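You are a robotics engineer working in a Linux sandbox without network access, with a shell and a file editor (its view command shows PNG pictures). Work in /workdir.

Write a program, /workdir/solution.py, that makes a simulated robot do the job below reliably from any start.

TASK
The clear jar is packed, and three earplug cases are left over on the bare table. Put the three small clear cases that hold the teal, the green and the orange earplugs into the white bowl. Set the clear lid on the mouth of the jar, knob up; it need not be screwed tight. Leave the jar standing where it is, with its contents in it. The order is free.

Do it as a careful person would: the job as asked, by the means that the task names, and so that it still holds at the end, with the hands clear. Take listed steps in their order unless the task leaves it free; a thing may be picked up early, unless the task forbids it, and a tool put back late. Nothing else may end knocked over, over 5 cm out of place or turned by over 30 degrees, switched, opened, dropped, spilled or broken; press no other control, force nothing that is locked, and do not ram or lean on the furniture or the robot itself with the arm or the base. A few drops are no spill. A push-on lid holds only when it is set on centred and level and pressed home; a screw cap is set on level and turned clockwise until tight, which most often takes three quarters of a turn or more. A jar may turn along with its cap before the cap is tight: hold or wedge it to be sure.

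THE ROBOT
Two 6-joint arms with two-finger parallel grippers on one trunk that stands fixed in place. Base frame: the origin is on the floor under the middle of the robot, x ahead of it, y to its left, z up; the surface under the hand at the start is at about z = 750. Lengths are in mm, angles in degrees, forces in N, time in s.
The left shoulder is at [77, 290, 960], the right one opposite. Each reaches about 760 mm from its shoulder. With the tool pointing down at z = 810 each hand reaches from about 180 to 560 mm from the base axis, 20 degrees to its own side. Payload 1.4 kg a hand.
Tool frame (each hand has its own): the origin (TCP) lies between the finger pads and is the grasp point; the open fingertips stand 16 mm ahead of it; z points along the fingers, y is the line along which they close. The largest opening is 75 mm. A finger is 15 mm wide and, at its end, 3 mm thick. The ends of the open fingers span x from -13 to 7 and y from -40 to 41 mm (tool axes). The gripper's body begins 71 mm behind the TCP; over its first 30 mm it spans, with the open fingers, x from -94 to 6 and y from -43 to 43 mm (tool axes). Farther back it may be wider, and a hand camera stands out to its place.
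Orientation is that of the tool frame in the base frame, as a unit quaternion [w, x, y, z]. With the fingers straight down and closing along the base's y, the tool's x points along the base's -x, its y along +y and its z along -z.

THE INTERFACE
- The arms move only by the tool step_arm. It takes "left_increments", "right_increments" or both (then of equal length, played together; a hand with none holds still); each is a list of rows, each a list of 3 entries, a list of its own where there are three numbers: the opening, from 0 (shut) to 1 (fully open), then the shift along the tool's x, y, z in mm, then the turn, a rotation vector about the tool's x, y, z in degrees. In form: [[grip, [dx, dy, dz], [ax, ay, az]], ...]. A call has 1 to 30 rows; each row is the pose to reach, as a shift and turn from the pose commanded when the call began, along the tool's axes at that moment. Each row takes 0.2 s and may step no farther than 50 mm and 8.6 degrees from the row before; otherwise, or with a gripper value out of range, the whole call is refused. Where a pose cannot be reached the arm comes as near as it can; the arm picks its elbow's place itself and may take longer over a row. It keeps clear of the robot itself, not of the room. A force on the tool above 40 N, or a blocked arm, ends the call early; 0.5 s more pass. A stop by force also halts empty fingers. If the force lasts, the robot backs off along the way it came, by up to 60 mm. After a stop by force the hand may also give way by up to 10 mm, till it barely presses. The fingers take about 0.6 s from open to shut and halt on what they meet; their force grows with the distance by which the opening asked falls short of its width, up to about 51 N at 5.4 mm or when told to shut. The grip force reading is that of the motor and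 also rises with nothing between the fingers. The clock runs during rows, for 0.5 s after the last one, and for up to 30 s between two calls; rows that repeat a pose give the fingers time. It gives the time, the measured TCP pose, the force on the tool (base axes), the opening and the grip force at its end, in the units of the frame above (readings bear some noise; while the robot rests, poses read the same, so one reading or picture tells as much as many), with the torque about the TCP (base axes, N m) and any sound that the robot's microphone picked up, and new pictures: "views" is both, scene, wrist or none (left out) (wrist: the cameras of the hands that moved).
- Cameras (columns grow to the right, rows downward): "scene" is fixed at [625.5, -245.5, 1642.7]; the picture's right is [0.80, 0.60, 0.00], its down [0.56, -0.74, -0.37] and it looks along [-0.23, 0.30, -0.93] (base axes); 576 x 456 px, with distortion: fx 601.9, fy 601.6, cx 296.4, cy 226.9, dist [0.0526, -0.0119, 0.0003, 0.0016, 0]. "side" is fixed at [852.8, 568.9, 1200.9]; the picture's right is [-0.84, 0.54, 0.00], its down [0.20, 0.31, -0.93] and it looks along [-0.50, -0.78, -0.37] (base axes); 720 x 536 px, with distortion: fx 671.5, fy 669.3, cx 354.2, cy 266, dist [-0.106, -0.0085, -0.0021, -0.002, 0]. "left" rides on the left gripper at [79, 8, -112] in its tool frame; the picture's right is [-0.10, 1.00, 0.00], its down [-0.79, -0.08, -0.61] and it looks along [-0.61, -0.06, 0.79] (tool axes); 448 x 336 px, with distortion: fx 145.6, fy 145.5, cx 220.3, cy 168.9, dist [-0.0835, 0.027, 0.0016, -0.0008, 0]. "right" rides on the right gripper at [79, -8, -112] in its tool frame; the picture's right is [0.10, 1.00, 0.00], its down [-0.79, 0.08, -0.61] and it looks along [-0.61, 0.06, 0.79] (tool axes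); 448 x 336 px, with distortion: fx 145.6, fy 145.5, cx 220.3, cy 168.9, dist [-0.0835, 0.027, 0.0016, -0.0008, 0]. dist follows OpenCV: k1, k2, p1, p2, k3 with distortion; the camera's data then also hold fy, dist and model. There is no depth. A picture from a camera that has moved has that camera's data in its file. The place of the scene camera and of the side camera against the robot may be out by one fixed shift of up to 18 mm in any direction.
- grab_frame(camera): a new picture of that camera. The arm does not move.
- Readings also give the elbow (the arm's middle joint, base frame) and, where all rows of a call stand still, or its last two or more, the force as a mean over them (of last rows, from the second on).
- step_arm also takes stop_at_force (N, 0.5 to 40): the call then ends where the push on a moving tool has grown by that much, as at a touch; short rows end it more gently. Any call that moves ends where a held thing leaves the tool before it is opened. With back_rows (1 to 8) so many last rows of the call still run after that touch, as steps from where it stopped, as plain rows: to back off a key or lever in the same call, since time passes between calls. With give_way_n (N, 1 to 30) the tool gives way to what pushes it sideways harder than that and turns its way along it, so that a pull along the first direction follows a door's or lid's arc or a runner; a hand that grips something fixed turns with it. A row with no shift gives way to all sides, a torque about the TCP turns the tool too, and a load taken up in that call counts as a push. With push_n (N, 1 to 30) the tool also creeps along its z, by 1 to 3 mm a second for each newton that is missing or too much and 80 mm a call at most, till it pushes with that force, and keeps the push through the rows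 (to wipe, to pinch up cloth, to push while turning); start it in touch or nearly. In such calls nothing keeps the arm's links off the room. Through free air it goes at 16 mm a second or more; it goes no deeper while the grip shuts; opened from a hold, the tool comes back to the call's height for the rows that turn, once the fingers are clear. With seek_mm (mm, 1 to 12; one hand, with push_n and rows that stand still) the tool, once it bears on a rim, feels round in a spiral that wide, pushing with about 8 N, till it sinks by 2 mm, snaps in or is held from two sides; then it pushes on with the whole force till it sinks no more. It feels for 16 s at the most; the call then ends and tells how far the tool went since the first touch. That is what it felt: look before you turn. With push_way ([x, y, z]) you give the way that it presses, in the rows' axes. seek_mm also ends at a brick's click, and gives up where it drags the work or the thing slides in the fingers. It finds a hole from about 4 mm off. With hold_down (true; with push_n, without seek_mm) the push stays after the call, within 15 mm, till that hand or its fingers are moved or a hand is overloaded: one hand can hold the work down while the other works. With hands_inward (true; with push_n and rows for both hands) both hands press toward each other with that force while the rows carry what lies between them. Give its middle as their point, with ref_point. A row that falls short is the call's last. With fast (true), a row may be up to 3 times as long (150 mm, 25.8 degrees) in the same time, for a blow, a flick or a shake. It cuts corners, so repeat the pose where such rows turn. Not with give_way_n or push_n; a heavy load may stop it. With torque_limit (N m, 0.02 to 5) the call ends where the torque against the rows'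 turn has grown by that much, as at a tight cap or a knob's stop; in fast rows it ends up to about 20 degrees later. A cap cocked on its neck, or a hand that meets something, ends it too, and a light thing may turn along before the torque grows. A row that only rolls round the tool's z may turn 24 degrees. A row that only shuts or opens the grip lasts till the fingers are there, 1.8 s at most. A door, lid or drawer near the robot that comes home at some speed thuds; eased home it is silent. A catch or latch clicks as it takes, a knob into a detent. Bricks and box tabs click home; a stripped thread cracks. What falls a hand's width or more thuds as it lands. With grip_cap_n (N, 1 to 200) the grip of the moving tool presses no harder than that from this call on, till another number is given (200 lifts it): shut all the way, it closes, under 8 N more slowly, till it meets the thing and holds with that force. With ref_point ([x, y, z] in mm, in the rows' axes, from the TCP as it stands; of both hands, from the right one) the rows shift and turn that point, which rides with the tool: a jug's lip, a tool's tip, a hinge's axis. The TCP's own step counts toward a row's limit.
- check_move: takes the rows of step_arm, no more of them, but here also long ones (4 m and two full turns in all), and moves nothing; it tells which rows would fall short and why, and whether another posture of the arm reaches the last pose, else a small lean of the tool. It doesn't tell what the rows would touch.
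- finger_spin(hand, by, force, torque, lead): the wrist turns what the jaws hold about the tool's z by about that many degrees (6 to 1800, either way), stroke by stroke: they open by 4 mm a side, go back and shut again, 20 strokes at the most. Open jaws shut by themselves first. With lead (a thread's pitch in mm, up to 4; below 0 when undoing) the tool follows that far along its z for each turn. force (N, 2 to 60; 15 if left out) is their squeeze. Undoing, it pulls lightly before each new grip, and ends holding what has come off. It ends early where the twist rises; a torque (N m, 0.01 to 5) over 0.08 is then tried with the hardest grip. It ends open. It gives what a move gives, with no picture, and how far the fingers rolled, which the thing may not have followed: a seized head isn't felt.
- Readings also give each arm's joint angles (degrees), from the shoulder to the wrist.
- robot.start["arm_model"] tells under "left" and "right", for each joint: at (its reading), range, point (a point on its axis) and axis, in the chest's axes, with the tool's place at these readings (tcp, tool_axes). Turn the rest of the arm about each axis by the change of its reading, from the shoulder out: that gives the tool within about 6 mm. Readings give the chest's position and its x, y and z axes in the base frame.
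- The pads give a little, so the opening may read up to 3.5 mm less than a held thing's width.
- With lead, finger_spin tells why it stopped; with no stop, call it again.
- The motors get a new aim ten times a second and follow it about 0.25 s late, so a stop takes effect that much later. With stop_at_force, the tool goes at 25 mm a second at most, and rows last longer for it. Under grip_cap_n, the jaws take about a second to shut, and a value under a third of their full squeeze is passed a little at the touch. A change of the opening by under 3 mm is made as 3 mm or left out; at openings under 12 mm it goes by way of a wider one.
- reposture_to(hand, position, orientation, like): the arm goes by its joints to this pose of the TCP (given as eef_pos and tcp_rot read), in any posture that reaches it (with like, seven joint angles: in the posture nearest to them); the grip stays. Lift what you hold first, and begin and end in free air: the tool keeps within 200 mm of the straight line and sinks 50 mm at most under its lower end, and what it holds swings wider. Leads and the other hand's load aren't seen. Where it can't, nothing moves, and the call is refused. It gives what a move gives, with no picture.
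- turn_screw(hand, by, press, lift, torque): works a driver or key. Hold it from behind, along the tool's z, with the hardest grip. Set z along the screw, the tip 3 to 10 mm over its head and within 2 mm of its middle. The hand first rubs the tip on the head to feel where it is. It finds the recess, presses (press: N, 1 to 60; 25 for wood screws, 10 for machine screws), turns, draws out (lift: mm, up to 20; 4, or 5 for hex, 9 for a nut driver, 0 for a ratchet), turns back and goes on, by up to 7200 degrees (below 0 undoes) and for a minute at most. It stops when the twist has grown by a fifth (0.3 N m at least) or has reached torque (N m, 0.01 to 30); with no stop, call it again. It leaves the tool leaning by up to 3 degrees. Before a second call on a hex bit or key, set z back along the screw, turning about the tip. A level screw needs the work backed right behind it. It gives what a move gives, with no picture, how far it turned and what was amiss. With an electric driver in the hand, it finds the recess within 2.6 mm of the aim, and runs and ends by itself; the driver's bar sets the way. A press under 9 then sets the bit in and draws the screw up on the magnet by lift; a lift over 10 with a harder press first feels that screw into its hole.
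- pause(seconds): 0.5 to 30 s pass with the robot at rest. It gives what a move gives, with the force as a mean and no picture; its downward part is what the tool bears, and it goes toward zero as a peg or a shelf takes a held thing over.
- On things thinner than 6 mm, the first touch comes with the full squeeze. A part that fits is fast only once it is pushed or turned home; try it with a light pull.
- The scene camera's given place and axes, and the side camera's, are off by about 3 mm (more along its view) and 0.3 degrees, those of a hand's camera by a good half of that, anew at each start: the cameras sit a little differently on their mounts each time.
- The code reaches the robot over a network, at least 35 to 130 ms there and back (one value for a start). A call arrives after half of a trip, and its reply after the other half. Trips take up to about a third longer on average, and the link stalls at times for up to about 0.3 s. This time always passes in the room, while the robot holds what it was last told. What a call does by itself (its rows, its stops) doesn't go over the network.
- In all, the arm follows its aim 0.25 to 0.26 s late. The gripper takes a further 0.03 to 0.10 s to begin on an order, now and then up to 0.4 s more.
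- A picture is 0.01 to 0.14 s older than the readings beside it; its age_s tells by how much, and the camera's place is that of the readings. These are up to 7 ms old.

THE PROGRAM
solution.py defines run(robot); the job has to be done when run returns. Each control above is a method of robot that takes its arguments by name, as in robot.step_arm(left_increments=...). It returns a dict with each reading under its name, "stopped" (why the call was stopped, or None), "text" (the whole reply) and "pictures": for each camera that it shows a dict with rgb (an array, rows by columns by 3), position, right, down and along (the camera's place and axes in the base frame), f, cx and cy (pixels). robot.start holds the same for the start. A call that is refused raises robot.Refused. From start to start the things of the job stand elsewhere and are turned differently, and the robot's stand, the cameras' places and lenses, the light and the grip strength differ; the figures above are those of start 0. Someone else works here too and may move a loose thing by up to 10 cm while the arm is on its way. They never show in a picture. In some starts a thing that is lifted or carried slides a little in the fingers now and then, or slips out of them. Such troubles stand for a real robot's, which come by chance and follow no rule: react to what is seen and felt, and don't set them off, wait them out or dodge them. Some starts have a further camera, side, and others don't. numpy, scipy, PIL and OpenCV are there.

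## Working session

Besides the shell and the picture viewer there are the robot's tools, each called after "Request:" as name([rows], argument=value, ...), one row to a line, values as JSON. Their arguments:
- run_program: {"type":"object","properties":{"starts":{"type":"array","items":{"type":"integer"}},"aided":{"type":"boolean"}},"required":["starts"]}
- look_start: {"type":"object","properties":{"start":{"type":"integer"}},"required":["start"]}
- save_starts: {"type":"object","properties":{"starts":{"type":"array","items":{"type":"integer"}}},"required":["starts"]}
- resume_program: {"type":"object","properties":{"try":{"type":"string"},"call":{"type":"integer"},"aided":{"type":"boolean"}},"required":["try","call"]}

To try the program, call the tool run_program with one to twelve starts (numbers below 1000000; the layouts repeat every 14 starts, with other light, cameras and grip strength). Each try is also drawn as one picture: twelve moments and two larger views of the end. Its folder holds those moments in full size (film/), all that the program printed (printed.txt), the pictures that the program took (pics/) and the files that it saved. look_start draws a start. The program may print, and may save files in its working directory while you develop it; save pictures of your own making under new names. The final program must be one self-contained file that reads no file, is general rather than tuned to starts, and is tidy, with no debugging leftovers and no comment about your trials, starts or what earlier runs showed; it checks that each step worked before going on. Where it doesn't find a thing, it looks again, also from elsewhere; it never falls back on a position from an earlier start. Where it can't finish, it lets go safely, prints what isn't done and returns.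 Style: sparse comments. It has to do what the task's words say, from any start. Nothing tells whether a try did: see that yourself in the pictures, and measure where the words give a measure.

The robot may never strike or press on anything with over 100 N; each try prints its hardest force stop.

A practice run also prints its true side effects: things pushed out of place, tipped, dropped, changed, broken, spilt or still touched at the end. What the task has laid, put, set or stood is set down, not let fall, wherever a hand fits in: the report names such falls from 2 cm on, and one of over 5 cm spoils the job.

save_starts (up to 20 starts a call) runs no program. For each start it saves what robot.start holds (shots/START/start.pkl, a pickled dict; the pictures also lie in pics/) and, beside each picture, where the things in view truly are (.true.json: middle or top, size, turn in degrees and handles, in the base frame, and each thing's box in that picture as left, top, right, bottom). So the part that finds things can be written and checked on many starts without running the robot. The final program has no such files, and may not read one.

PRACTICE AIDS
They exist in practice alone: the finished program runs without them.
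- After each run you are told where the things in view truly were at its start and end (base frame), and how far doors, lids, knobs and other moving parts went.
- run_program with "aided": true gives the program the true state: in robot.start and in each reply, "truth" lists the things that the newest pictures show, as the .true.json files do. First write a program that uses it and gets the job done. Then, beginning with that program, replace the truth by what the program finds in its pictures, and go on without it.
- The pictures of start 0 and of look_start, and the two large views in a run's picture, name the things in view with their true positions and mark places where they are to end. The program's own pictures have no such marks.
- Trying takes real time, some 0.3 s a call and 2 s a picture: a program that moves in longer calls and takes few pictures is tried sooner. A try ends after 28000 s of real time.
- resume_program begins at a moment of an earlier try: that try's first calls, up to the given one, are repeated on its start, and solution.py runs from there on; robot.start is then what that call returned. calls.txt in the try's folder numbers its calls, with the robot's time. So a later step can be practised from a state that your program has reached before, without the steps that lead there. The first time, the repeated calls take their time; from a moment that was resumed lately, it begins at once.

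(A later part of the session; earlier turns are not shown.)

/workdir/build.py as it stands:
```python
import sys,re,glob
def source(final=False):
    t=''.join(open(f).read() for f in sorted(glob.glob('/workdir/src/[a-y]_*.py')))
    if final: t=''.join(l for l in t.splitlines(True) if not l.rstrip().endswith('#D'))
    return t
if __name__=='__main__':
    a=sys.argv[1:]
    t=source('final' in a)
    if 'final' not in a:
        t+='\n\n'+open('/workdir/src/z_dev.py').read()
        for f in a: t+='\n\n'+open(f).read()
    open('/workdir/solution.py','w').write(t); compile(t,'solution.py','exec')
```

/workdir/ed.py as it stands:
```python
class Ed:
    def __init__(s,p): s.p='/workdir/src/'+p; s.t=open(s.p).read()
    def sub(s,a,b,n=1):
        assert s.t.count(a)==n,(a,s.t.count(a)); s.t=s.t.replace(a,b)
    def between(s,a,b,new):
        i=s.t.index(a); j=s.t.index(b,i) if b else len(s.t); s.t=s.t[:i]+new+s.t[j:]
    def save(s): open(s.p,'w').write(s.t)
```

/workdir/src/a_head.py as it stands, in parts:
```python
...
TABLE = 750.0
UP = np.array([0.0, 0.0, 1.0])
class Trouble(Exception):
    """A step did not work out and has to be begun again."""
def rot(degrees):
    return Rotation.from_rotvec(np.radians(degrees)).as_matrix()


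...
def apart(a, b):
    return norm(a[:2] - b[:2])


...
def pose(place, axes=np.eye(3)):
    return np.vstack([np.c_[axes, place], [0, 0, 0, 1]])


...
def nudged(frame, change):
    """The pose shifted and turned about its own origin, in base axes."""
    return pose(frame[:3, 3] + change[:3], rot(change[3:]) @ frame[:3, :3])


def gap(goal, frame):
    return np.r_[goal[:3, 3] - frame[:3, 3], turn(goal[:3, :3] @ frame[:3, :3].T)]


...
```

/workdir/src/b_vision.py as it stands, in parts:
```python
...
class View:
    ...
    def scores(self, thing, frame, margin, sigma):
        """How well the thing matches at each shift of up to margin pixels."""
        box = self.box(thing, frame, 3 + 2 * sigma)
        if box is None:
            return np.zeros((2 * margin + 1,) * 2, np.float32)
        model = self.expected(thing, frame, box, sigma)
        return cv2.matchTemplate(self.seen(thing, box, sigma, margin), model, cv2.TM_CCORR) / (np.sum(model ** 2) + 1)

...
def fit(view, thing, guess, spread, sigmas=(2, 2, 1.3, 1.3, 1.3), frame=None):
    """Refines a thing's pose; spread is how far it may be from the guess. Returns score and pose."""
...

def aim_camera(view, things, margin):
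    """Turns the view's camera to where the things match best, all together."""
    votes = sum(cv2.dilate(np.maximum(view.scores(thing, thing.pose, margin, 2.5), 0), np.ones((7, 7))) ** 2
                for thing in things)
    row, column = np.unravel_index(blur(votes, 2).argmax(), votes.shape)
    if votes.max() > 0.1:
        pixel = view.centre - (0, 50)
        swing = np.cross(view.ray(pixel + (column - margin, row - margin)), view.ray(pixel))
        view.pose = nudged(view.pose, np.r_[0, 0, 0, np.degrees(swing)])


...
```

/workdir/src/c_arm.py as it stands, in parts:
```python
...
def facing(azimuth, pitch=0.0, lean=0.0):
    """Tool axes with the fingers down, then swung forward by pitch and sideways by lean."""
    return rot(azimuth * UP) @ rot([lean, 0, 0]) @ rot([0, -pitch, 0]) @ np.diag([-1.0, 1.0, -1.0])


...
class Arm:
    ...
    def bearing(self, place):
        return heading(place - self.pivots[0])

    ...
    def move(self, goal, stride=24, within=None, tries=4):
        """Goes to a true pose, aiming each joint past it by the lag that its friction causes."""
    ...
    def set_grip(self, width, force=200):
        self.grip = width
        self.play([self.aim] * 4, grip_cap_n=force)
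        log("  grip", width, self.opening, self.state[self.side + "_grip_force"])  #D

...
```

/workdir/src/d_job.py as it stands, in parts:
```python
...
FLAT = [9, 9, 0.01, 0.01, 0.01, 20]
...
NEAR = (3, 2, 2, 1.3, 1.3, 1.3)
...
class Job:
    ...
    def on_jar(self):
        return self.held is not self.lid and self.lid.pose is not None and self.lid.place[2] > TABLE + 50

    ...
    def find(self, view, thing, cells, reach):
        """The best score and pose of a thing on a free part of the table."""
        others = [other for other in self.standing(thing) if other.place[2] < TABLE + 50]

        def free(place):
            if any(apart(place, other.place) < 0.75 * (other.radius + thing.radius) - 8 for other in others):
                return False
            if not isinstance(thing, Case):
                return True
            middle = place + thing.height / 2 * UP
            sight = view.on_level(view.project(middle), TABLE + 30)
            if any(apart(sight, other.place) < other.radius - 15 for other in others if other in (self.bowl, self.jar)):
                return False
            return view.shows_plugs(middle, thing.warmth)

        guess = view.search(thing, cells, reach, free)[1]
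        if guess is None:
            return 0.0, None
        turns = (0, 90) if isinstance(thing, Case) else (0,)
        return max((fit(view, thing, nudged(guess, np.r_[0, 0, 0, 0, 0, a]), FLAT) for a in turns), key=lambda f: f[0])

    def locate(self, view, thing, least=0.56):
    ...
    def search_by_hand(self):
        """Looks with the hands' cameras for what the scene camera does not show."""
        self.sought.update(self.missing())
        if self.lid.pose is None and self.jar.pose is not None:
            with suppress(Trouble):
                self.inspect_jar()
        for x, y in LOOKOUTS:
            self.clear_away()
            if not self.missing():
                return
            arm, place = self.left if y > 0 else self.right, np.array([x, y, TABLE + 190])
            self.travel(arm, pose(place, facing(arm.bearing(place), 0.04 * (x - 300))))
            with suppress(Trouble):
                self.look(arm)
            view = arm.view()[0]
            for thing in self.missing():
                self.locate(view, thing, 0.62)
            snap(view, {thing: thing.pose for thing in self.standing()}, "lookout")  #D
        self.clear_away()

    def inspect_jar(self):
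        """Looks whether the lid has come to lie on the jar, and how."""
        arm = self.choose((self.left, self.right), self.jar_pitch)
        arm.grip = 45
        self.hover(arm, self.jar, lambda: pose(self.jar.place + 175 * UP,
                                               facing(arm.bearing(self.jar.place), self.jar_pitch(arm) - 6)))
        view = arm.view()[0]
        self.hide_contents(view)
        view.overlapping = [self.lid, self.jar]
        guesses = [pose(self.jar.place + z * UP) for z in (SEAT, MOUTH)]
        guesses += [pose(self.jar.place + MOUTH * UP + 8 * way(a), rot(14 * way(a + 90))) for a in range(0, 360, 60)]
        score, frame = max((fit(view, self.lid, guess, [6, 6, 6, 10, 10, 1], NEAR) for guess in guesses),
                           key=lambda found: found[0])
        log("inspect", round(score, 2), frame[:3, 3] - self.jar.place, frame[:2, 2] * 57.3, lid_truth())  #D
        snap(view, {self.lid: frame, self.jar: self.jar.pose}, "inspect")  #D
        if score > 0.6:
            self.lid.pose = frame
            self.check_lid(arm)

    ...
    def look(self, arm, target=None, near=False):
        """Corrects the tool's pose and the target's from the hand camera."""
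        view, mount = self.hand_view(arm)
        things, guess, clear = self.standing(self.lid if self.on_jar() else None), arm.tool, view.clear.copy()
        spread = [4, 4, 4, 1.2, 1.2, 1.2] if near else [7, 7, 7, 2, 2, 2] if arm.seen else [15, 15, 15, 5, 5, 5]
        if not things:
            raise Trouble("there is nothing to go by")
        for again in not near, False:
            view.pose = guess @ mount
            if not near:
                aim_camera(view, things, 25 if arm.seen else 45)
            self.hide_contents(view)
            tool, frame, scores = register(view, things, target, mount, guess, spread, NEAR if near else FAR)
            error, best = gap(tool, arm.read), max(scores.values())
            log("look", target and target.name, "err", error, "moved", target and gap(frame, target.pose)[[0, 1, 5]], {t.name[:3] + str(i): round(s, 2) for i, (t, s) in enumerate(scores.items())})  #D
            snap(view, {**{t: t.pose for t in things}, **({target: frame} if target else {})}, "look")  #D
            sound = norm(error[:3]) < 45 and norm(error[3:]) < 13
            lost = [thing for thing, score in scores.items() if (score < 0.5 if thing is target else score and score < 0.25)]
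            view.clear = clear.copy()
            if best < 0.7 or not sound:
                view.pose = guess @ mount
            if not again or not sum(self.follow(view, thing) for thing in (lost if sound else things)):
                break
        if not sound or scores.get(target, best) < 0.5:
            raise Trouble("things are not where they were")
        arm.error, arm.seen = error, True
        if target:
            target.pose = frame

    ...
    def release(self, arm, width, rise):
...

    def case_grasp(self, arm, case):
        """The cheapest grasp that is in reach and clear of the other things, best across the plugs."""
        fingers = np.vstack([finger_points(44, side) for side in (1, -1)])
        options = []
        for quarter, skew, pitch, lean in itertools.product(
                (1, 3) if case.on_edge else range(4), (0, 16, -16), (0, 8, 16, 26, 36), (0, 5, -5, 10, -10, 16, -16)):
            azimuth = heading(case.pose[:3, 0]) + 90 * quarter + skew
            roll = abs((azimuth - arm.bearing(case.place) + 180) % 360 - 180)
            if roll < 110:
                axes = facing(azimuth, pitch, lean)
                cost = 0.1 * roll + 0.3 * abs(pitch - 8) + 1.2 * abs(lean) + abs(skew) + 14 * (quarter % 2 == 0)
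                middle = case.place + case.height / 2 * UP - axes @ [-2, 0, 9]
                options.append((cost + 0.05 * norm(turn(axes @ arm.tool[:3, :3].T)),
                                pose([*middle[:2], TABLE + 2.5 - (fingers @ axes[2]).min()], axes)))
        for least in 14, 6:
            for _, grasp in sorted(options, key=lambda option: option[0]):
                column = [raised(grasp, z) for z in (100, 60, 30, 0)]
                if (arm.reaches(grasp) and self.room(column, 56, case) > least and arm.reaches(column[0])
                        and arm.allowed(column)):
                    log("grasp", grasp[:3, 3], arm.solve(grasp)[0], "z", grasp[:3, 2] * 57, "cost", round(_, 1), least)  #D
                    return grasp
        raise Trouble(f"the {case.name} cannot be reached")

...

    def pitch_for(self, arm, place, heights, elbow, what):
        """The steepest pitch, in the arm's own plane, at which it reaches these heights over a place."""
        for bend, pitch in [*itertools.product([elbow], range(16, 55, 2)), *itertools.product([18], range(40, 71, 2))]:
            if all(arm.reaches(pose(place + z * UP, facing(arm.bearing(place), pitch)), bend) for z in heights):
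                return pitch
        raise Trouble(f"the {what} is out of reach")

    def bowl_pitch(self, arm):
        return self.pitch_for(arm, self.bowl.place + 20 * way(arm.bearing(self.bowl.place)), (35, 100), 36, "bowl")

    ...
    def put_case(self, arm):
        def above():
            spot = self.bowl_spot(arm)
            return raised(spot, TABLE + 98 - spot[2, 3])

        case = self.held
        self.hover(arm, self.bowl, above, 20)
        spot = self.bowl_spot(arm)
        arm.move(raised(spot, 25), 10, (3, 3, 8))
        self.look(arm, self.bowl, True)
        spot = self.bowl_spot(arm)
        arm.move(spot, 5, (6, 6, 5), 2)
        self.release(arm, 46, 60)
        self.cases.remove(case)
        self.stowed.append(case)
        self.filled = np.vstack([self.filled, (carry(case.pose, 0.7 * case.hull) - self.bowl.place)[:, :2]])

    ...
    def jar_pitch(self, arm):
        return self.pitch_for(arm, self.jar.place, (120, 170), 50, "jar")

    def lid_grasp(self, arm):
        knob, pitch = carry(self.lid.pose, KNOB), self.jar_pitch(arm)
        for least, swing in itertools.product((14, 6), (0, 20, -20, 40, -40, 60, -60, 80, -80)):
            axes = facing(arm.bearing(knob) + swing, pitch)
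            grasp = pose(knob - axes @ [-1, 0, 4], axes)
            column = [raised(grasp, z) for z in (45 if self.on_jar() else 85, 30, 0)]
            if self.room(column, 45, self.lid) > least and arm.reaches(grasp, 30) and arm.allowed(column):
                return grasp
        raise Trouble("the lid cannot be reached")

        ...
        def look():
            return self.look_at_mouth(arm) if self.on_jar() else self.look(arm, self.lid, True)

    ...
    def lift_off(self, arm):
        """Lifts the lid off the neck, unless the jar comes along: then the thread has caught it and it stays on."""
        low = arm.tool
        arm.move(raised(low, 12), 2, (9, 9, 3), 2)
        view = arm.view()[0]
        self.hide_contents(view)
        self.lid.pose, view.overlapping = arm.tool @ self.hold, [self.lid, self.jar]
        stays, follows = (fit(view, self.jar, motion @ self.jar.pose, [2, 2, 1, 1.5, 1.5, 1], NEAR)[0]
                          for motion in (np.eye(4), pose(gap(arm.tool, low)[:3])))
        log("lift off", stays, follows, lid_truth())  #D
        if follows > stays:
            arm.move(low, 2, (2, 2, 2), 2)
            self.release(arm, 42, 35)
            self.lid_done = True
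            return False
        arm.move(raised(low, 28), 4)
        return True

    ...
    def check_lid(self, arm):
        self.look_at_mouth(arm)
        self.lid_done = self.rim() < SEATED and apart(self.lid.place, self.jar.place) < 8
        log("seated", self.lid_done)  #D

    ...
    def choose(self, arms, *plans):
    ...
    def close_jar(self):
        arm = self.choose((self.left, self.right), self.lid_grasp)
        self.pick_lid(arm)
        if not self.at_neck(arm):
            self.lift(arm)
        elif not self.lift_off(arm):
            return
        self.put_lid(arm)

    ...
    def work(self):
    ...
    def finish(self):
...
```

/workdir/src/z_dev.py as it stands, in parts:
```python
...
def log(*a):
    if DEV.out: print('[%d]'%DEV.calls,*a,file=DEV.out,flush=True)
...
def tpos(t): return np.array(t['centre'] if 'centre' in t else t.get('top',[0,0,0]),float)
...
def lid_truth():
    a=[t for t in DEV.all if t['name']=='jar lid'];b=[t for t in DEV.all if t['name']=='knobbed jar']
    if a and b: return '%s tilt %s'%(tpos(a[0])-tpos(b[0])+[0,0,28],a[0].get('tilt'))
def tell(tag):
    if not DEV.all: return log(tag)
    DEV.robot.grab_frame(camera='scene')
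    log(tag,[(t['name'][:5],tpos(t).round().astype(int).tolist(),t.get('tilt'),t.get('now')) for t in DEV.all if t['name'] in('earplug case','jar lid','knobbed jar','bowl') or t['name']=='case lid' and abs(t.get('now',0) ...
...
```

```bash
cd /workdir; python - <<'E'
import cv2,numpy as np
a=cv2.imread('runs/009_start100/o_031_look.png'); b=cv2.imread('runs/009_start106/o_049_look.png'); c=cv2.imread('runs/009_start107/o_147_lid.png')
cv2.imwrite('v/tmp.png',cv2.resize(np.vstack([a[:290],b[:290],c[:290]]),None,fx=1.35,fy=1.35,interpolation=cv2.INTER_CUBIC))
E
grep -E "^\[(2[0-9]|3[0-1])\] (look|hold|gripped|lifted|bowl spot)" runs/009_start100/out.txt | cut -c1-220; grep -E "^\[1[3-6][0-9]\] (lid |seated|lift)" runs/009_start107/out.txt | cut -c1-200
```

```text
[20] gripped [('earpl', [433, 63, 755], 0, None), ('bowl', [699, -96, 773], 0, None), ('earpl', [456, -27, 755], 0, None), ('earpl', [324, 80, 755], 0, None), ('jar l', [460, 170, 772], 0, None), ('knobb', [618, 105, 800
[22] lifted [('earpl', [433, 63, 755], 0, None), ('bowl', [699, -96, 773], 0, None), ('earpl', [453, -29, 789], 1, None), ('earpl', [324, 80, 755], 0, None), ('jar l', [460, 170, 772], 0, None), ('knobb', [618, 105, 800]
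[23] hold 0.82 [-1.   3.2  0.9  2.3 -1.9  0.5] 34.7
[23] bowl spot 50 [19.   6.2 25. ]
[28] hold 0.44 [ 2.6  0.3  0.  -3.3 12.   0.2] 34.7
[28] look bowl err [ -5.3 -16.8 -18.8   1.5   6.8  -5.3] moved [  7.7 -12.    0. ] {'bow0': 0.8, 'jar1': 0.0, 'lid2': 0.0, 'ora3': 0.0, 'tea4': 0.0}
[28] bowl spot 52 [19.2  5.8 25.1]
[31] hold 0.47 [ 6.   1.2  2.2 -5.6 19.2  0. ] 34.6
[31] look bowl err [ -5.3 -16.8 -18.8   1.5   6.8  -5.3] moved [0. 0. 0.] {'bow0': -0.04, 'jar1': 0.0, 'lid2': 0.0, 'ora3': 0.0, 'tea4': 0.0}
[133] lid 0.75 0.79 err [-4.2 -5.8 -4.9 -0.9  1.2  4. ] knob [-2.6 -0.1  4.3] rim 123.6 rel [ -6.4   3.1 119.3] [-5.4  3.5] true [ -7.   4. 120.] tilt 7
[135] lid 0.79 0.81 err [-3.7 -5.2 -5.7 -1.2  1.3  4.3] knob [-3.2  0.1  4.4] rim 115.9 rel [ -4.5   4.5 111.2] [-6.4  3.2] true [ -6.   5. 112.] tilt 9
[137] lid 0.83 0.85 err [-3.8 -4.8 -6.3 -1.3  1.4  4.2] knob [-1.7  0.6  3.6] rim 105.6 rel [-6.3  1.6 99.5] [-8.4  4. ] true [ -8.   1. 100.] tilt 11
[139] lid 0.83 0.84 err [-3.7 -4.1 -5.4 -1.4  1.3  4.3] knob [-0.5  1.   2.9] rim 103.0 rel [-3.1  1.4 96.5] [-9.1  3.9] true [-4.  0. 97.] tilt 11
[141] lid 0.79 0.81 err [-3.2 -3.4 -4.2 -0.9  0.8  4.5] knob [-0.3 -0.2  2.4] rim 96.1 rel [-2.3  2.3 93.2] [-4.  -1.6] true [ 0. -1. 92.] tilt 4
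[147] lid 0.81 0.83 err [-3.7 -3.8 -2.8 -0.5  0.8  4.3] knob [10.9 -2.3 39.1] rim 97.1 rel [-3.4  1.1 95.2] [ 1.4 -2.5] true [ 0.  0. 91.] tilt 0
[147] seated False
[157] lid 0.83 0.85 err [-3.6 -3.6 -2.2 -0.5  1.   4.3] knob [17.3 -1.2 40.7] rim 96.8 rel [-2.5  0.5 94.6] [ 1.2 -3.1] true [ 0.  0. 91.] tilt 0
[160] lid 0.8 0.84 err [-3.5 -2.7 -4.  -0.7  1.   4.4] knob [ 4.   0.5 12.7] rim 93.3 rel [-3.2  1.7 92.9] [ 0.1 -0.6] true [ 0.  0. 91.] tilt 0
[166] lift off 0.7526284456253052 0.8035667538642883 [ 0. -1. 91.] tilt 1
```

View /workdir/v/tmp.png

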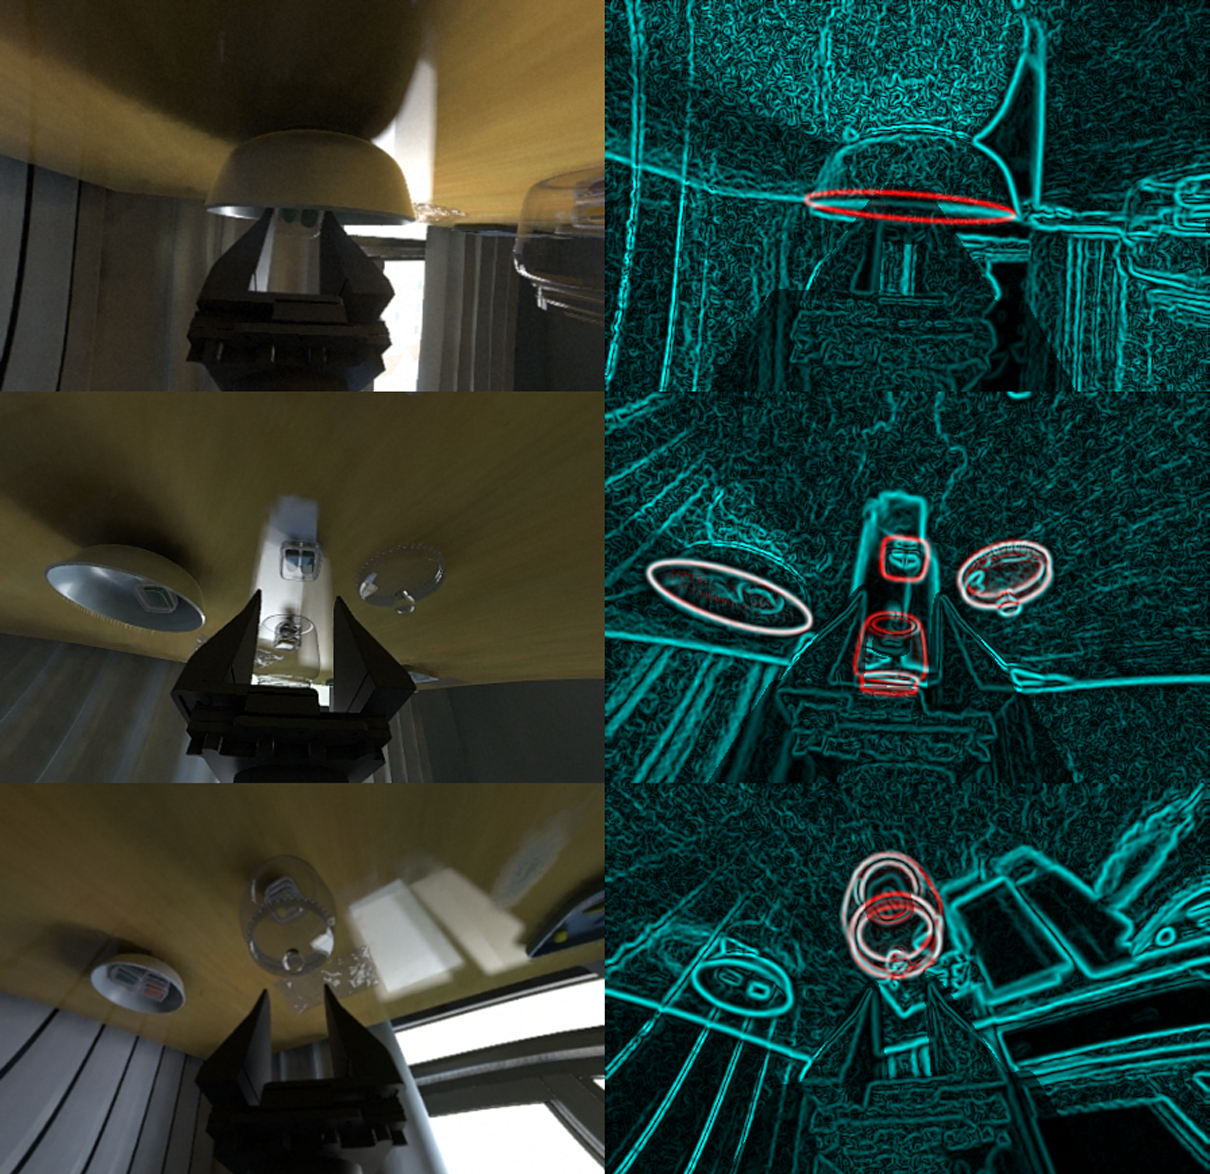

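```bash
cd /workdir; python - <<'E'
from ed import Ed
e=Ed('d_job.py')
e.sub('''        if not sound or scores.get(target, best) < 0.5:
            raise Trouble("things are not where they were")
''','''        # Glare can wash the target out; a faint match does where the tool's pose is known from elsewhere.
        if not sound or scores.get(target, best) < (0.25 if near or best > 0.7 else 0.5):
            raise Trouble(f"the {target.name if target else 'table'} does not look as expected")
''')
e.sub('''        self.look(arm, self.bowl, True)
''','''        with suppress(Trouble):
            self.look(arm, self.bowl, True)
''')
e.sub('''    def case_grasp(self, arm, case):
''','''    def swing(self, thing):
        """Each further try comes from another side, for another view and another grip."""
        return (0, 60, -60)[max(0, self.tries[thing] - 1) % 3]

    def case_grasp(self, arm, case):
''')
e.sub('''            roll = abs((azimuth - arm.bearing(case.place) + 180) % 360 - 180)
            if roll < 110:
                axes = facing(azimuth, pitch, lean)
                cost = 0.1 * roll + 0.3 * abs(pitch - 8) + 1.2 * abs(lean) + abs(skew) + 14 * (quarter % 2 == 0)
''','''            roll = (azimuth - arm.bearing(case.place) + 180) % 360 - 180
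            if abs(roll) < 110:
                axes = facing(azimuth, pitch, lean)
                cost = 0.3 * abs(pitch - 8) + 1.2 * abs(lean) + abs(skew) + 14 * (quarter % 2 == 0)
                cost += 0.5 * abs(roll - swing) if swing else 0.1 * abs(roll)
''')
e.sub('''        options = []
        for quarter,''','''        options, swing = [], self.swing(case)
        for quarter,''')
e.sub('''    def pitch_for(self, arm, place, heights, elbow, what):''','''    def pitch_for(self, arm, place, heights, least, elbow, what):''')
e.sub("range(16, 55, 2)","range(least, 55, 2)")
e.sub('''(35, 100), 36, "bowl")''','''(35, 100), 16, 36, "bowl")''')
e.sub('''(120, 170), 50, "jar")''','''(120, 170), 26, 50, "jar")''')
e.sub('''        for least, swing in itertools.product((14, 6), (0, 20, -20, 40, -40, 60, -60, 80, -80)):
''','''        swings = sorted(range(-80, 81, 20), key=lambda swing: abs(swing - (0 if self.on_jar() else self.swing(self.lid) / 2)))
        for least, swing in itertools.product((14, 6), swings):
''')
e.sub('''        arm = self.choose((self.left, self.right), self.lid_grasp)
''','''        arms = (self.right, self.left) if self.tries[self.lid] in (3, 5) else (self.left, self.right)
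        arm = self.choose(arms, self.lid_grasp)
''')
e.between("        stays, follows =","            arm.move(low, 2","""        rise = gap(arm.tool, low)[:3]
        jar = best_fit(view, self.jar, [self.jar.pose, pose(rise) @ self.jar.pose], [1, 1, 8, 0.5, 0.5, 1], NEAR)[1]
        log("lift off", rise, jar[:3, 3] - self.jar.place, lid_truth())  #D
        if jar[2, 3] - TABLE > rise[2] / 2:
""")
e.sub('''        score, frame = max((fit(view, self.lid, guess, [6, 6, 6, 10, 10, 1], NEAR) for guess in guesses),
                           key=lambda found: found[0])
''','''        score, frame = best_fit(view, self.lid, guesses, [6, 6, 6, 10, 10, 1], NEAR)
''')
e.sub('''        return max((fit(view, thing, nudged(guess, np.r_[0, 0, 0, 0, 0, a]), FLAT) for a in turns), key=lambda f: f[0])
''','''        return best_fit(view, thing, [guess @ pose([0, 0, 0], rot(a * UP)) for a in turns], FLAT)
''')
e.sub('''                    self.release(arm, 42, 35)
                    return self.check_lid(arm)''','''                    self.release(arm, 42, 8)
                    return self.check_lid(arm)''')
e.save()
e=Ed('b_vision.py')
e.sub('''def aim_camera(''','''def best_fit(view, thing, guesses, *how):
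    return max((fit(view, thing, guess, *how) for guess in guesses), key=lambda found: found[0])


def aim_camera(''')
e.save()
E
cat > x2.py <<'E'
import os
def _run(robot):
    job=Job(robot)
    b=tpos([t for t in robot.start['truth'] if t['name']=='bowl'][0])
    L=[(654,-113),(535,-209),(699,-96),(554,-122),(615,-267),(510,-187),(532,-135),(646,-168),(553,-31),(532,-106),(603,-133),(669,-140),(570,-201),(578,-225)]
    k=int(np.argmin([apart(b,np.array(l)) for l in L])); todo=list(FAULTS.get(k,[])); log('FAULTS',k,todo)
    def due(f):
        if f in todo: todo.remove(f); log('INJECT',f); return True
    def drop(arm):
        arm.set_grip(arm.opening+4,28); arm.set_grip(0,28); tell('dropped'); raise Trouble('injected drop')
    def wrap(name,before=None,after=None):
        f=getattr(job,name)
        def g(*a,**kw):
            if before: before(*a)
            r=f(*a,**kw)
            if after: after(*a)
            return r
        setattr(job,name,g)
    def shift(t,d): t.pose=pose([*d,0])@t.pose
    def pre_hover(arm,t,*a):
        n=t.name.split()[-1]
        for f in list(todo):
            if f[0]=='shift' and f[1]==n and due(f): shift(t,f[2]); break
        if job.held is not None:
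            h=job.held.name.split()[-1]
            if due(('drop',h,'low')): drop(arm)
            if due(('drop',h,'mid')):
                g=a[0](); arm.move(nudged(arm.tool,gap(g,arm.tool)*.4)); drop(arm)
    def post_hover(arm,t,*a):
        if job.held is not None and due(('drop',job.held.name.split()[-1],'over')): drop(arm)
    looks=[0]
    def post_mouth(arm):
        if job.held is job.lid:
            looks[0]+=1
            if due(('drop','lid',looks[0])): drop(arm)
            if due(('trouble','lid',looks[0])): raise Trouble('injected')
    hidden=[]
    def post_survey():
        for f in list(todo):
            if f[0]=='hide' and due(f):
                t={'case':job.cases[1],'lid':job.lid,'jar':job.jar,'bowl':job.bowl,'orange':job.cases[0]}[f[1]]; t.pose=None
    wrap('hover',pre_hover,post_hover); wrap('look_at_mouth',None,post_mouth); wrap('survey',None,post_survey)
    if ('nocases',) in todo: job.cases=[]; job.cases_gone=True
    try: job.work()
    finally: job.finish()
E
cat > f1.py <<'E'
FAULTS={1:[('drop','case','mid'),('shift','lid',(50,-40)),('drop','lid',1)],
3:[('shift','case',(25,15)),('drop','case','over'),('drop','lid',2)],
5:[('hide','case'),('hide','lid'),('shift','bowl',(-30,20)),('drop','lid','mid')],
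6:[('shift','case',(-60,70)),('shift','jar',(60,50)),('trouble','lid',3)],
8:[('hide','orange'),('hide','jar'),('drop','case','low'),('drop','lid','over')],
12:[('shift','case',(40,-30)),('shift','jar',(-20,25)),('drop','lid',3)]}
E
python build.py final && python build.py x2.py f1.py
```

```text
(no output)
```

Request:
run_program(starts=[15,17,19,6,106,12], aided=true)

```text
start 15: the program ran to its end; ended at 621 s after 223 calls; force stops 0; side effects: jar/cap was dropped, not set down; picture: runs/010_start15/film.png
truly, at the start (base frame, mm): earplug case middle [420.0, -72.0, 755.0], turned 170.0 degrees; bowl middle [535.0, -209.0, 773.0], turned -59.0 degrees; earplug case middle [345.0, -104.0, 755.0], turned 170.0 degrees; earplug case middle [307.0, -48.0, 755.0], turned 98.0 degrees; jar lid middle [410.0, 70.0, 772.0], turned 180.0 degrees; knobbed jar middle [578.0, 25.0, 800.0], turned -77.0 degrees; case lid middle [345.0, -104.0, 765.0], turned to -0.0 degrees (shut 0.0, open 170.0); earplug middle [338.0, -104.0, 757.0], turned -97.0 degrees; earplug middle [352.0, -105.0, 757.0], turned 83.0 degrees; case lid middle [307.0, -48.0, 765.0], turned to -0.0 degrees (shut 0.0, open 170.0); earplug middle [309.0, -55.0, 757.0], turned 11.0 degrees; earplug middle [305.0, -41.0, 757.0], turned -169.0 degrees; case lid middle [420.0, -72.0, 765.0], turned to -0.0 degrees (shut 0.0, open 170.0); earplug middle [413.0, -71.0, 757.0], turned -97.0 degrees; earplug middle [427.0, -72.0, 757.0], turned 83.0 degrees; case lid middle [578.0, 25.0, 785.0], turned to -0.0 degrees (shut 0.0, open 170.0)
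truly, at the end (base frame, mm): earplug case middle [555.0, -201.0, 767.0], turned 108.0 degrees; bowl middle [535.0, -208.0, 773.0], turned -58.0 degrees; earplug case middle [518.0, -213.0, 766.0], turned 107.0 degrees; earplug case middle [532.0, -182.0, 779.0], turned 103.0 degrees; jar lid middle [456.0, 41.0, 769.0], turned -17.0 degrees; knobbed jar middle [578.0, 25.0, 800.0], turned -77.0 degrees; case lid middle [520.0, -213.0, 776.0], turned to -0.0 degrees (shut 0.0, open 170.0); earplug middle [521.0, -219.0, 768.0], turned 34.0 degrees; earplug middle [519.0, -205.0, 767.0], turned -163.0 degrees; case lid middle [530.0, -177.0, 787.0], turned to -0.0 degrees (shut 0.0, open 170.0); earplug middle [531.0, -182.0, 781.0], turned 15.0 degrees; earplug middle [528.0, -174.0, 774.0], turned -163.0 degrees; case lid middle [553.0, -202.0, 777.0], turned to -0.0 degrees (shut 0.0, open 170.0); earplug middle [559.0, -208.0, 769.0], turned 15.0 degrees; earplug middle [556.0, -198.0, 769.0], turned -163.0 degrees
truly, parts that move: case lid turns from 0 (shut) to 170 (open) degrees: -0 at the start, -0 to -0 on the way, -0 at the end; case lid turns from 0 (shut) to 170 (open) degrees: -0 at the start, -0 to -0 on the way, -0 at the end; case lid turns from 0 (shut) to 170 (open) degrees: -0 at the start, -0 to -0 on the way, -0 at the end; case lid turns from 0 (shut) to 170 (open) degrees: -0 at the start, -0 to -0 on the way, -0 at the end; case lid turns from 0 (shut) to 170 (open) degrees: -0 at the start, -0 to -0 on the way, -0 at the end; case lid turns from 0 (shut) to 170 (open) degrees: -0 at the start, -0 to -0 on the way, -0 at the end; case lid turns from 0 (shut) to 170 (open) degrees: -0 at the start, -0 to -0 on the way, -0 at the end; case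 lid turns from 0 (shut) to 170 (open) degrees: -0 at the start, -0 to -0 on the way, -0 at the end
Beginning again: injected drop.
Beginning again: the lid does not look as expected.
Beginning again: injected drop.
Beginning again: the lid and the jar are not where they were.
Beginning again: the lid cannot be reached.
Beginning again: the lid cannot be reached.
Beginning again: the lid cannot be reached.
Not done: the lid is not seated on the jar.

start 17: the program ran to its end; ended at 612 s after 229 calls; force stops 0; side effects: jar tipped; stock tipped; stock tipped; jar was pushed out of place; case was dropped, not set down; earplug case was let fall 6 cm into its place; picture: runs/010_start17/film.png
truly, at the start (base frame, mm): earplug case middle [446.0, 13.0, 755.0], turned -128.0 degrees; bowl middle [554.0, -122.0, 773.0], turned -27.0 degrees; earplug case middle [389.0, -81.0, 755.0], turned 13.0 degrees; earplug case middle [313.0, -22.0, 755.0], turned 153.0 degrees; jar lid middle [410.0, 120.0, 772.0], turned 180.0 degrees; knobbed jar middle [542.0, 69.0, 800.0], turned 6.0 degrees; case lid middle [389.0, -81.0, 765.0], turned to -0.0 degrees (shut 0.0, open 170.0); case lid middle [313.0, -22.0, 765.0], turned to -0.0 degrees (shut 0.0, open 170.0); earplug middle [382.0, -84.0, 757.0], turned -74.0 degrees; earplug middle [319.0, -24.0, 757.0], turned 66.0 degrees; earplug middle [395.0, -79.0, 757.0], turned 106.0 degrees; earplug middle [307.0, -20.0, 757.0], turned -114.0 degrees; case lid middle [446.0, 13.0, 765.0], turned to -0.0 degrees (shut 0.0, open 170.0); earplug middle [442.0, 7.0, 757.0], turned -34.0 degrees; earplug middle [449.0, 19.0, 757.0], turned 145.0 degrees; earplug middle [535.0, 67.0, 777.0]
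truly, at the end (base frame, mm): earplug case middle [544.0, -132.0, 766.0], turned -77.0 degrees; bowl middle [561.0, -129.0, 773.0], turned -35.0 degrees; earplug case middle [583.0, -124.0, 767.0], turned -76.0 degrees; earplug case middle [581.0, -148.0, 780.0], turned 113.0 degrees; jar lid middle [448.0, 25.0, 769.0], turned -86.0 degrees; knobbed jar middle [517.0, -21.0, 812.0], turned 41.0 degrees; case lid middle [546.0, -132.0, 776.0], turned to -0.0 degrees (shut 0.0, open 170.0); earplug middle [546.0, -139.0, 767.0], turned 16.0 degrees; earplug middle [542.0, -126.0, 768.0], turned -164.0 degrees; case lid middle [580.0, -153.0, 789.0], turned to -0.0 degrees (shut 0.0, open 170.0); earplug middle [577.0, -149.0, 782.0], turned -170.0 degrees; earplug middle [581.0, -157.0, 776.0], turned 13.0 degrees; case lid middle [579.0, -125.0, 777.0], turned to -0.0 degrees (shut 0.0, open 170.0)
truly, parts that move: case lid turns from 0 (shut) to 170 (open) degrees: -0 at the start, -0 to -0 on the way, -0 at the end; case lid turns from 0 (shut) to 170 (open) degrees: -0 at the start, -0 to -0 on the way, -0 at the end; case lid turns from 0 (shut) to 170 (open) degrees: -0 at the start, -0 to -0 on the way, -0 at the end; case lid turns from 0 (shut) to 170 (open) degrees: -0 at the start, -0 to -0 on the way, -0 at the end; case lid turns from 0 (shut) to 170 (open) degrees: -0 at the start, -0 to -0 on the way, -0 at the end; case lid turns from 0 (shut) to 170 (open) degrees: -0 at the start, -0 to -0 on the way, -0 at the end; case lid turns from 0 (shut) to 170 (open) degrees: -0 at the start, -0 to -0 on the way, -0 at the end; case lid turns from 0 (shut) to 170 (open) degrees: -0 at the start, -0 to -0 on the way, -0 at the end
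Beginning again: injected drop.
Beginning again: injected drop.
Not done: the teal or green case was not found on the table, nor set into the bowl.
Not done: the lid is not seated on the jar.

start 19: the program ran to its end; ended at 314 s after 158 calls; force stops 0; side effects: none; picture: runs/010_start19/film.png
truly, at the start (base frame, mm): earplug case middle [360.0, -28.0, 755.0], turned 21.0 degrees; bowl middle [510.0, -187.0, 773.0], turned -110.0 degrees; earplug case middle [318.0, -110.0, 755.0], turned -134.0 degrees; earplug case middle [250.0, -30.0, 755.0], turned 104.0 degrees; jar lid middle [360.0, 70.0, 772.0], turned 180.0 degrees; knobbed jar middle [529.0, 30.0, 800.0], turned 60.0 degrees; case lid middle [318.0, -110.0, 765.0], turned to -0.0 degrees (shut 0.0, open 170.0); earplug middle [314.0, -115.0, 757.0], turned -41.0 degrees; earplug middle [322.0, -105.0, 757.0], turned 139.0 degrees; case lid middle [250.0, -30.0, 765.0], turned to -0.0 degrees (shut 0.0, open 170.0); case lid middle [360.0, -28.0, 765.0], turned to -0.0 degrees (shut 0.0, open 170.0); earplug middle [252.0, -36.0, 757.0], turned 17.0 degrees; earplug middle [354.0, -32.0, 757.0], turned -66.0 degrees; earplug middle [248.0, -24.0, 757.0], turned -163.0 degrees; earplug middle [366.0, -25.0, 757.0], turned 114.0 degrees; case lid middle [529.0, 30.0, 785.0], turned to -0.0 degrees (shut 0.0, open 170.0)
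truly, at the end (base frame, mm): earplug case middle [497.0, -191.0, 764.0], turned -76.0 degrees; bowl middle [510.0, -187.0, 773.0], turned -110.0 degrees; earplug case middle [535.0, -183.0, 768.0], turned -76.0 degrees; earplug case middle [501.0, -203.0, 782.0], turned 105.0 degrees; jar lid middle [360.0, 70.0, 772.0], turned 180.0 degrees; knobbed jar middle [529.0, 30.0, 800.0], turned 60.0 degrees; case lid middle [503.0, -203.0, 792.0], turned to -0.0 degrees (shut 0.0, open 170.0); earplug middle [503.0, -210.0, 784.0], turned 17.0 degrees; earplug middle [499.0, -197.0, 784.0], turned -164.0 degrees; case lid middle [498.0, -191.0, 775.0], turned to -0.0 degrees (shut 0.0, open 170.0); earplug middle [501.0, -195.0, 766.0], turned 18.0 degrees; earplug middle [498.0, -182.0, 766.0], turned -167.0 degrees; case lid middle [531.0, -184.0, 777.0], turned to -0.0 degrees (shut 0.0, open 170.0); earplug middle [532.0, -188.0, 769.0], turned 15.0 degrees; earplug middle [529.0, -176.0, 769.0], turned -164.0 degrees; case lid middle [553.0, 442.0, 769.0], turned to -0.0 degrees (shut 0.0, open 170.0)
truly, parts that move: case lid turns from 0 (shut) to 170 (open) degrees: -0 at the start, -0 to -0 on the way, -0 at the end; case lid turns from 0 (shut) to 170 (open) degrees: -0 at the start, -0 to -0 on the way, -0 at the end; case lid turns from 0 (shut) to 170 (open) degrees: -0 at the start, -0 to -0 on the way, -0 at the end; case lid turns from 0 (shut) to 170 (open) degrees: -0 at the start, -0 to -0 on the way, -0 at the end; case lid turns from 0 (shut) to 170 (open) degrees: -0 at the start, -0 to -0 on the way, -0 at the end; case lid turns from 0 (shut) to 170 (open) degrees: -0 at the start, -0 to -0 on the way, -0 at the end; case lid turns from 0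 (shut) to 170 (open) degrees: -0 at the start, -0 to -0 on the way, -0 at the end; case lid turns from 0 (shut) to 170 (open) degrees: -0 at the start, -0 to -0 on the way, -0 at the end
Beginning again: the bowl does not look as expected.
Done: the three cases are in the bowl and the lid is on the jar.

start 6: the program ran to its end; ended at 666 s after 286 calls; force stops 0; side effects: none; picture: runs/010_start6/film.png
truly, at the start (base frame, mm): earplug case middle [433.0, 13.0, 755.0], turned -150.0 degrees; bowl middle [532.0, -135.0, 773.0], turned 150.0 degrees; earplug case middle [404.0, -58.0, 755.0], turned 108.0 degrees; earplug case middle [303.0, 4.0, 755.0], turned 160.0 degrees; jar lid middle [410.0, 120.0, 772.0], turned 180.0 degrees; knobbed jar middle [566.0, 39.0, 800.0], turned -97.0 degrees; case lid middle [303.0, 4.0, 765.0], turned to -0.0 degrees (shut 0.0, open 170.0); earplug middle [296.0, 5.0, 757.0], turned -107.0 degrees; earplug middle [310.0, 2.0, 757.0], turned 73.0 degrees; case lid middle [433.0, 13.0, 765.0], turned to -0.0 degrees (shut 0.0, open 170.0); earplug middle [428.0, 9.0, 757.0], turned -57.0 degrees; earplug middle [439.0, 17.0, 757.0], turned 123.0 degrees; case lid middle [404.0, -58.0, 765.0], turned to -0.0 degrees (shut 0.0, open 170.0); earplug middle [401.0, -52.0, 757.0], turned -159.0 degrees; earplug middle [407.0, -64.0, 757.0], turned 22.0 degrees; case lid middle [566.0, 39.0, 785.0], turned to -0.0 degrees (shut 0.0, open 170.0)
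truly, at the end (base frame, mm): earplug case middle [507.0, -144.0, 768.0], turned -72.0 degrees; bowl middle [532.0, -135.0, 773.0], turned 150.0 degrees; earplug case middle [543.0, -132.0, 762.0], turned 110.0 degrees; earplug case middle [539.0, -128.0, 780.0], turned 106.0 degrees; jar lid middle [570.0, 37.0, 863.0], turned -153.0 degrees; knobbed jar middle [570.0, 37.0, 800.0], turned -98.0 degrees; case lid middle [510.0, -143.0, 778.0], turned to -0.0 degrees (shut 0.0, open 170.0); earplug middle [511.0, -150.0, 770.0], turned 21.0 degrees; earplug middle [506.0, -137.0, 770.0], turned -159.0 degrees; earplug middle [539.0, -138.0, 782.0], turned 13.0 degrees; case lid middle [539.0, -128.0, 790.0], turned to -0.0 degrees (shut 0.0, open 170.0); earplug middle [536.0, -126.0, 782.0], turned -169.0 degrees; case lid middle [543.0, -132.0, 772.0], turned to -0.0 degrees (shut 0.0, open 170.0); earplug middle [546.0, -138.0, 764.0], turned 23.0 degrees; earplug middle [540.0, -125.0, 764.0], turned -156.0 degrees; case lid middle [603.0, 492.0, 769.0], turned to -0.0 degrees (shut 0.0, open 170.0)
truly, parts that move: case lid turns from 0 (shut) to 170 (open) degrees: -0 at the start, -0 to -0 on the way, -0 at the end; case lid turns from 0 (shut) to 170 (open) degrees: -0 at the start, -0 to -0 on the way, -0 at the end; case lid turns from 0 (shut) to 170 (open) degrees: -0 at the start, -0 to -0 on the way, -0 at the end; case lid turns from 0 (shut) to 170 (open) degrees: -0 at the start, -0 to -0 on the way, -0 at the end; case lid turns from 0 (shut) to 170 (open) degrees: -0 at the start, -0 to -0 on the way, -0 at the end; case lid turns from 0 (shut) to 170 (open) degrees: -0 at the start, -0 to -0 on the way, -0 at the end; case lid turns from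 0 (shut) to 170 (open) degrees: -0 at the start, -0 to -0 on the way, -0 at the end; case lid turns from 0 (shut) to 170 (open) degrees: -0 at the start, -0 to -0 on the way, -0 at the end
Beginning again: the left arm cannot reach there.
Beginning again: injected.
Beginning again: the lid and the jar are not where they were.
Done: the three cases are in the bowl and the lid is on the jar.

start 106: the program ran to its end; ended at 512 s after 232 calls; force stops 0; side effects: none; picture: runs/010_start106/film.png
truly, at the start (base frame, mm): earplug case middle [447.0, 79.0, 755.0], turned 120.0 degrees; bowl middle [553.0, -31.0, 773.0], turned -178.0 degrees; earplug case middle [435.0, -33.0, 755.0], turned -115.0 degrees; earplug case middle [318.0, 46.0, 755.0], turned 163.0 degrees; jar lid middle [410.0, 170.0, 772.0], turned 180.0 degrees; knobbed jar middle [579.0, 150.0, 800.0], turned 95.0 degrees; case lid middle [435.0, -33.0, 765.0], turned to -0.0 degrees (shut 0.0, open 170.0); earplug middle [433.0, -40.0, 757.0], turned -22.0 degrees; earplug middle [437.0, -27.0, 757.0], turned 158.0 degrees; case lid middle [318.0, 46.0, 765.0], turned to -0.0 degrees (shut 0.0, open 170.0); earplug middle [325.0, 45.0, 757.0], turned 76.0 degrees; earplug middle [311.0, 47.0, 757.0], turned -104.0 degrees; case lid middle [447.0, 79.0, 765.0], turned to -0.0 degrees (shut 0.0, open 170.0); earplug middle [443.0, 84.0, 757.0], turned -147.0 degrees; earplug middle [452.0, 73.0, 757.0], turned 33.0 degrees; case lid middle [579.0, 150.0, 785.0], turned to -0.0 degrees (shut 0.0, open 170.0)
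truly, at the end (base frame, mm): earplug case middle [541.0, -39.0, 765.0], turned 118.0 degrees; bowl middle [553.0, -31.0, 773.0], turned -178.0 degrees; earplug case middle [576.0, -19.0, 768.0], turned -151.0 degrees; earplug case middle [568.0, -23.0, 785.0], turned 118.0 degrees; jar lid middle [580.0, 146.0, 863.0], turned -176.0 degrees; knobbed jar middle [580.0, 146.0, 800.0], turned 96.0 degrees; earplug middle [579.0, 154.0, 777.0]
truly, parts that move: case lid turns from 0 (shut) to 170 (open) degrees: -0 at the start, -0 to -0 on the way, -0 at the end; case lid turns from 0 (shut) to 170 (open) degrees: -0 at the start, -0 to -0 on the way, -0 at the end; case lid turns from 0 (shut) to 170 (open) degrees: -0 at the start, -0 to -0 on the way, -0 at the end; case lid turns from 0 (shut) to 170 (open) degrees: -0 at the start, -0 to -0 on the way, -0 at the end; case lid turns from 0 (shut) to 170 (open) degrees: -0 at the start, -0 to -0 on the way, -0 at the end; case lid turns from 0 (shut) to 170 (open) degrees: -0 at the start, -0 to -0 on the way, -0 at the end; case lid turns from 0 (shut) to 170 (open) degrees: -0 at the start, -0 to -0 on the way, -0 at the end; case lid turns from 0 (shut) to 170 (open) degrees: -0 at the start, -0 to -0 on the way, -0 at the end
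Beginning again: injected drop.
Beginning again: injected drop.
Done: the three cases are in the bowl and the lid is on the jar.

start 12: the program ran to its end; ended at 540 s after 233 calls; force stops 0; side effects: none; picture: runs/010_start12/film.png
truly, at the start (base frame, mm): earplug case middle [450.0, 27.0, 755.0], turned 138.0 degrees; bowl middle [570.0, -201.0, 773.0], turned -112.0 degrees; earplug case middle [410.0, -60.0, 755.0], turned -85.0 degrees; earplug case middle [324.0, 5.0, 755.0], turned 90.0 degrees; jar lid middle [410.0, 120.0, 772.0], turned 180.0 degrees; knobbed jar middle [575.0, 81.0, 800.0], turned -102.0 degrees; case lid middle [324.0, 5.0, 765.0], turned to -0.0 degrees (shut 0.0, open 170.0); case lid middle [410.0, -60.0, 765.0], turned to -0.0 degrees (shut 0.0, open 170.0); earplug middle [323.0, 12.0, 757.0], turned -177.0 degrees; earplug middle [411.0, -67.0, 757.0], turned 8.0 degrees; earplug middle [325.0, -2.0, 757.0], turned 3.0 degrees; earplug middle [409.0, -53.0, 757.0], turned -172.0 degrees; case lid middle [450.0, 27.0, 765.0], turned to -0.0 degrees (shut 0.0, open 170.0); earplug middle [445.0, 31.0, 757.0], turned -129.0 degrees; earplug middle [456.0, 23.0, 757.0], turned 51.0 degrees; case lid middle [575.0, 81.0, 785.0], turned to -0.0 degrees (shut 0.0, open 170.0)
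truly, at the end (base frame, mm): earplug case middle [559.0, -204.0, 762.0], turned 100.0 degrees; bowl middle [569.0, -202.0, 773.0], turned -112.0 degrees; earplug case middle [600.0, -197.0, 771.0], turned -81.0 degrees; earplug case middle [559.0, -219.0, 780.0], turned 99.0 degrees; jar lid middle [583.0, 78.0, 863.0], turned 165.0 degrees; knobbed jar middle [583.0, 78.0, 800.0], turned -101.0 degrees; case lid middle [559.0, -219.0, 790.0], turned to -0.0 degrees (shut 0.0, open 170.0); earplug middle [560.0, -225.0, 782.0], turned 13.0 degrees; earplug middle [557.0, -212.0, 782.0], turned -168.0 degrees; case lid middle [559.0, -204.0, 772.0], turned to -0.0 degrees (shut 0.0, open 170.0); earplug middle [561.0, -211.0, 764.0], turned 13.0 degrees; earplug middle [557.0, -198.0, 764.0], turned -167.0 degrees; case lid middle [594.0, -198.0, 779.0], turned to -0.0 degrees (shut 0.0, open 170.0); case lid middle [603.0, 492.0, 769.0], turned to -0.0 degrees (shut 0.0, open 170.0); earplug middle [597.0, -205.0, 771.0], turned 11.0 degrees; earplug middle [595.0, -191.0, 771.0], turned -168.0 degrees
truly, parts that move: case lid turns from 0 (shut) to 170 (open) degrees: -0 at the start, -0 to -0 on the way, -0 at the end; case lid turns from 0 (shut) to 170 (open) degrees: -0 at the start, -0 to -0 on the way, -0 at the end; case lid turns from 0 (shut) to 170 (open) degrees: -0 at the start, -0 to -0 on the way, -0 at the end; case lid turns from 0 (shut) to 170 (open) degrees: -0 at the start, -0 to -0 on the way, -0 at the end; case lid turns from 0 (shut) to 170 (open) degrees: -0 at the start, -0 to -0 on the way, -0 at the end; case lid turns from 0 (shut) to 170 (open) degrees: -0 at the start, -0 to -0 on the way, -0 at the end; case lid turns from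 0 (shut) to 170 (open) degrees: -0 at the start, -0 to -0 on the way, -0 at the end; case lid turns from 0 (shut) to 170 (open) degrees: -0 at the start, -0 to -0 on the way, -0 at the end
Beginning again: injected drop.
Done: the three cases are in the bowl and the lid is on the jar.
```

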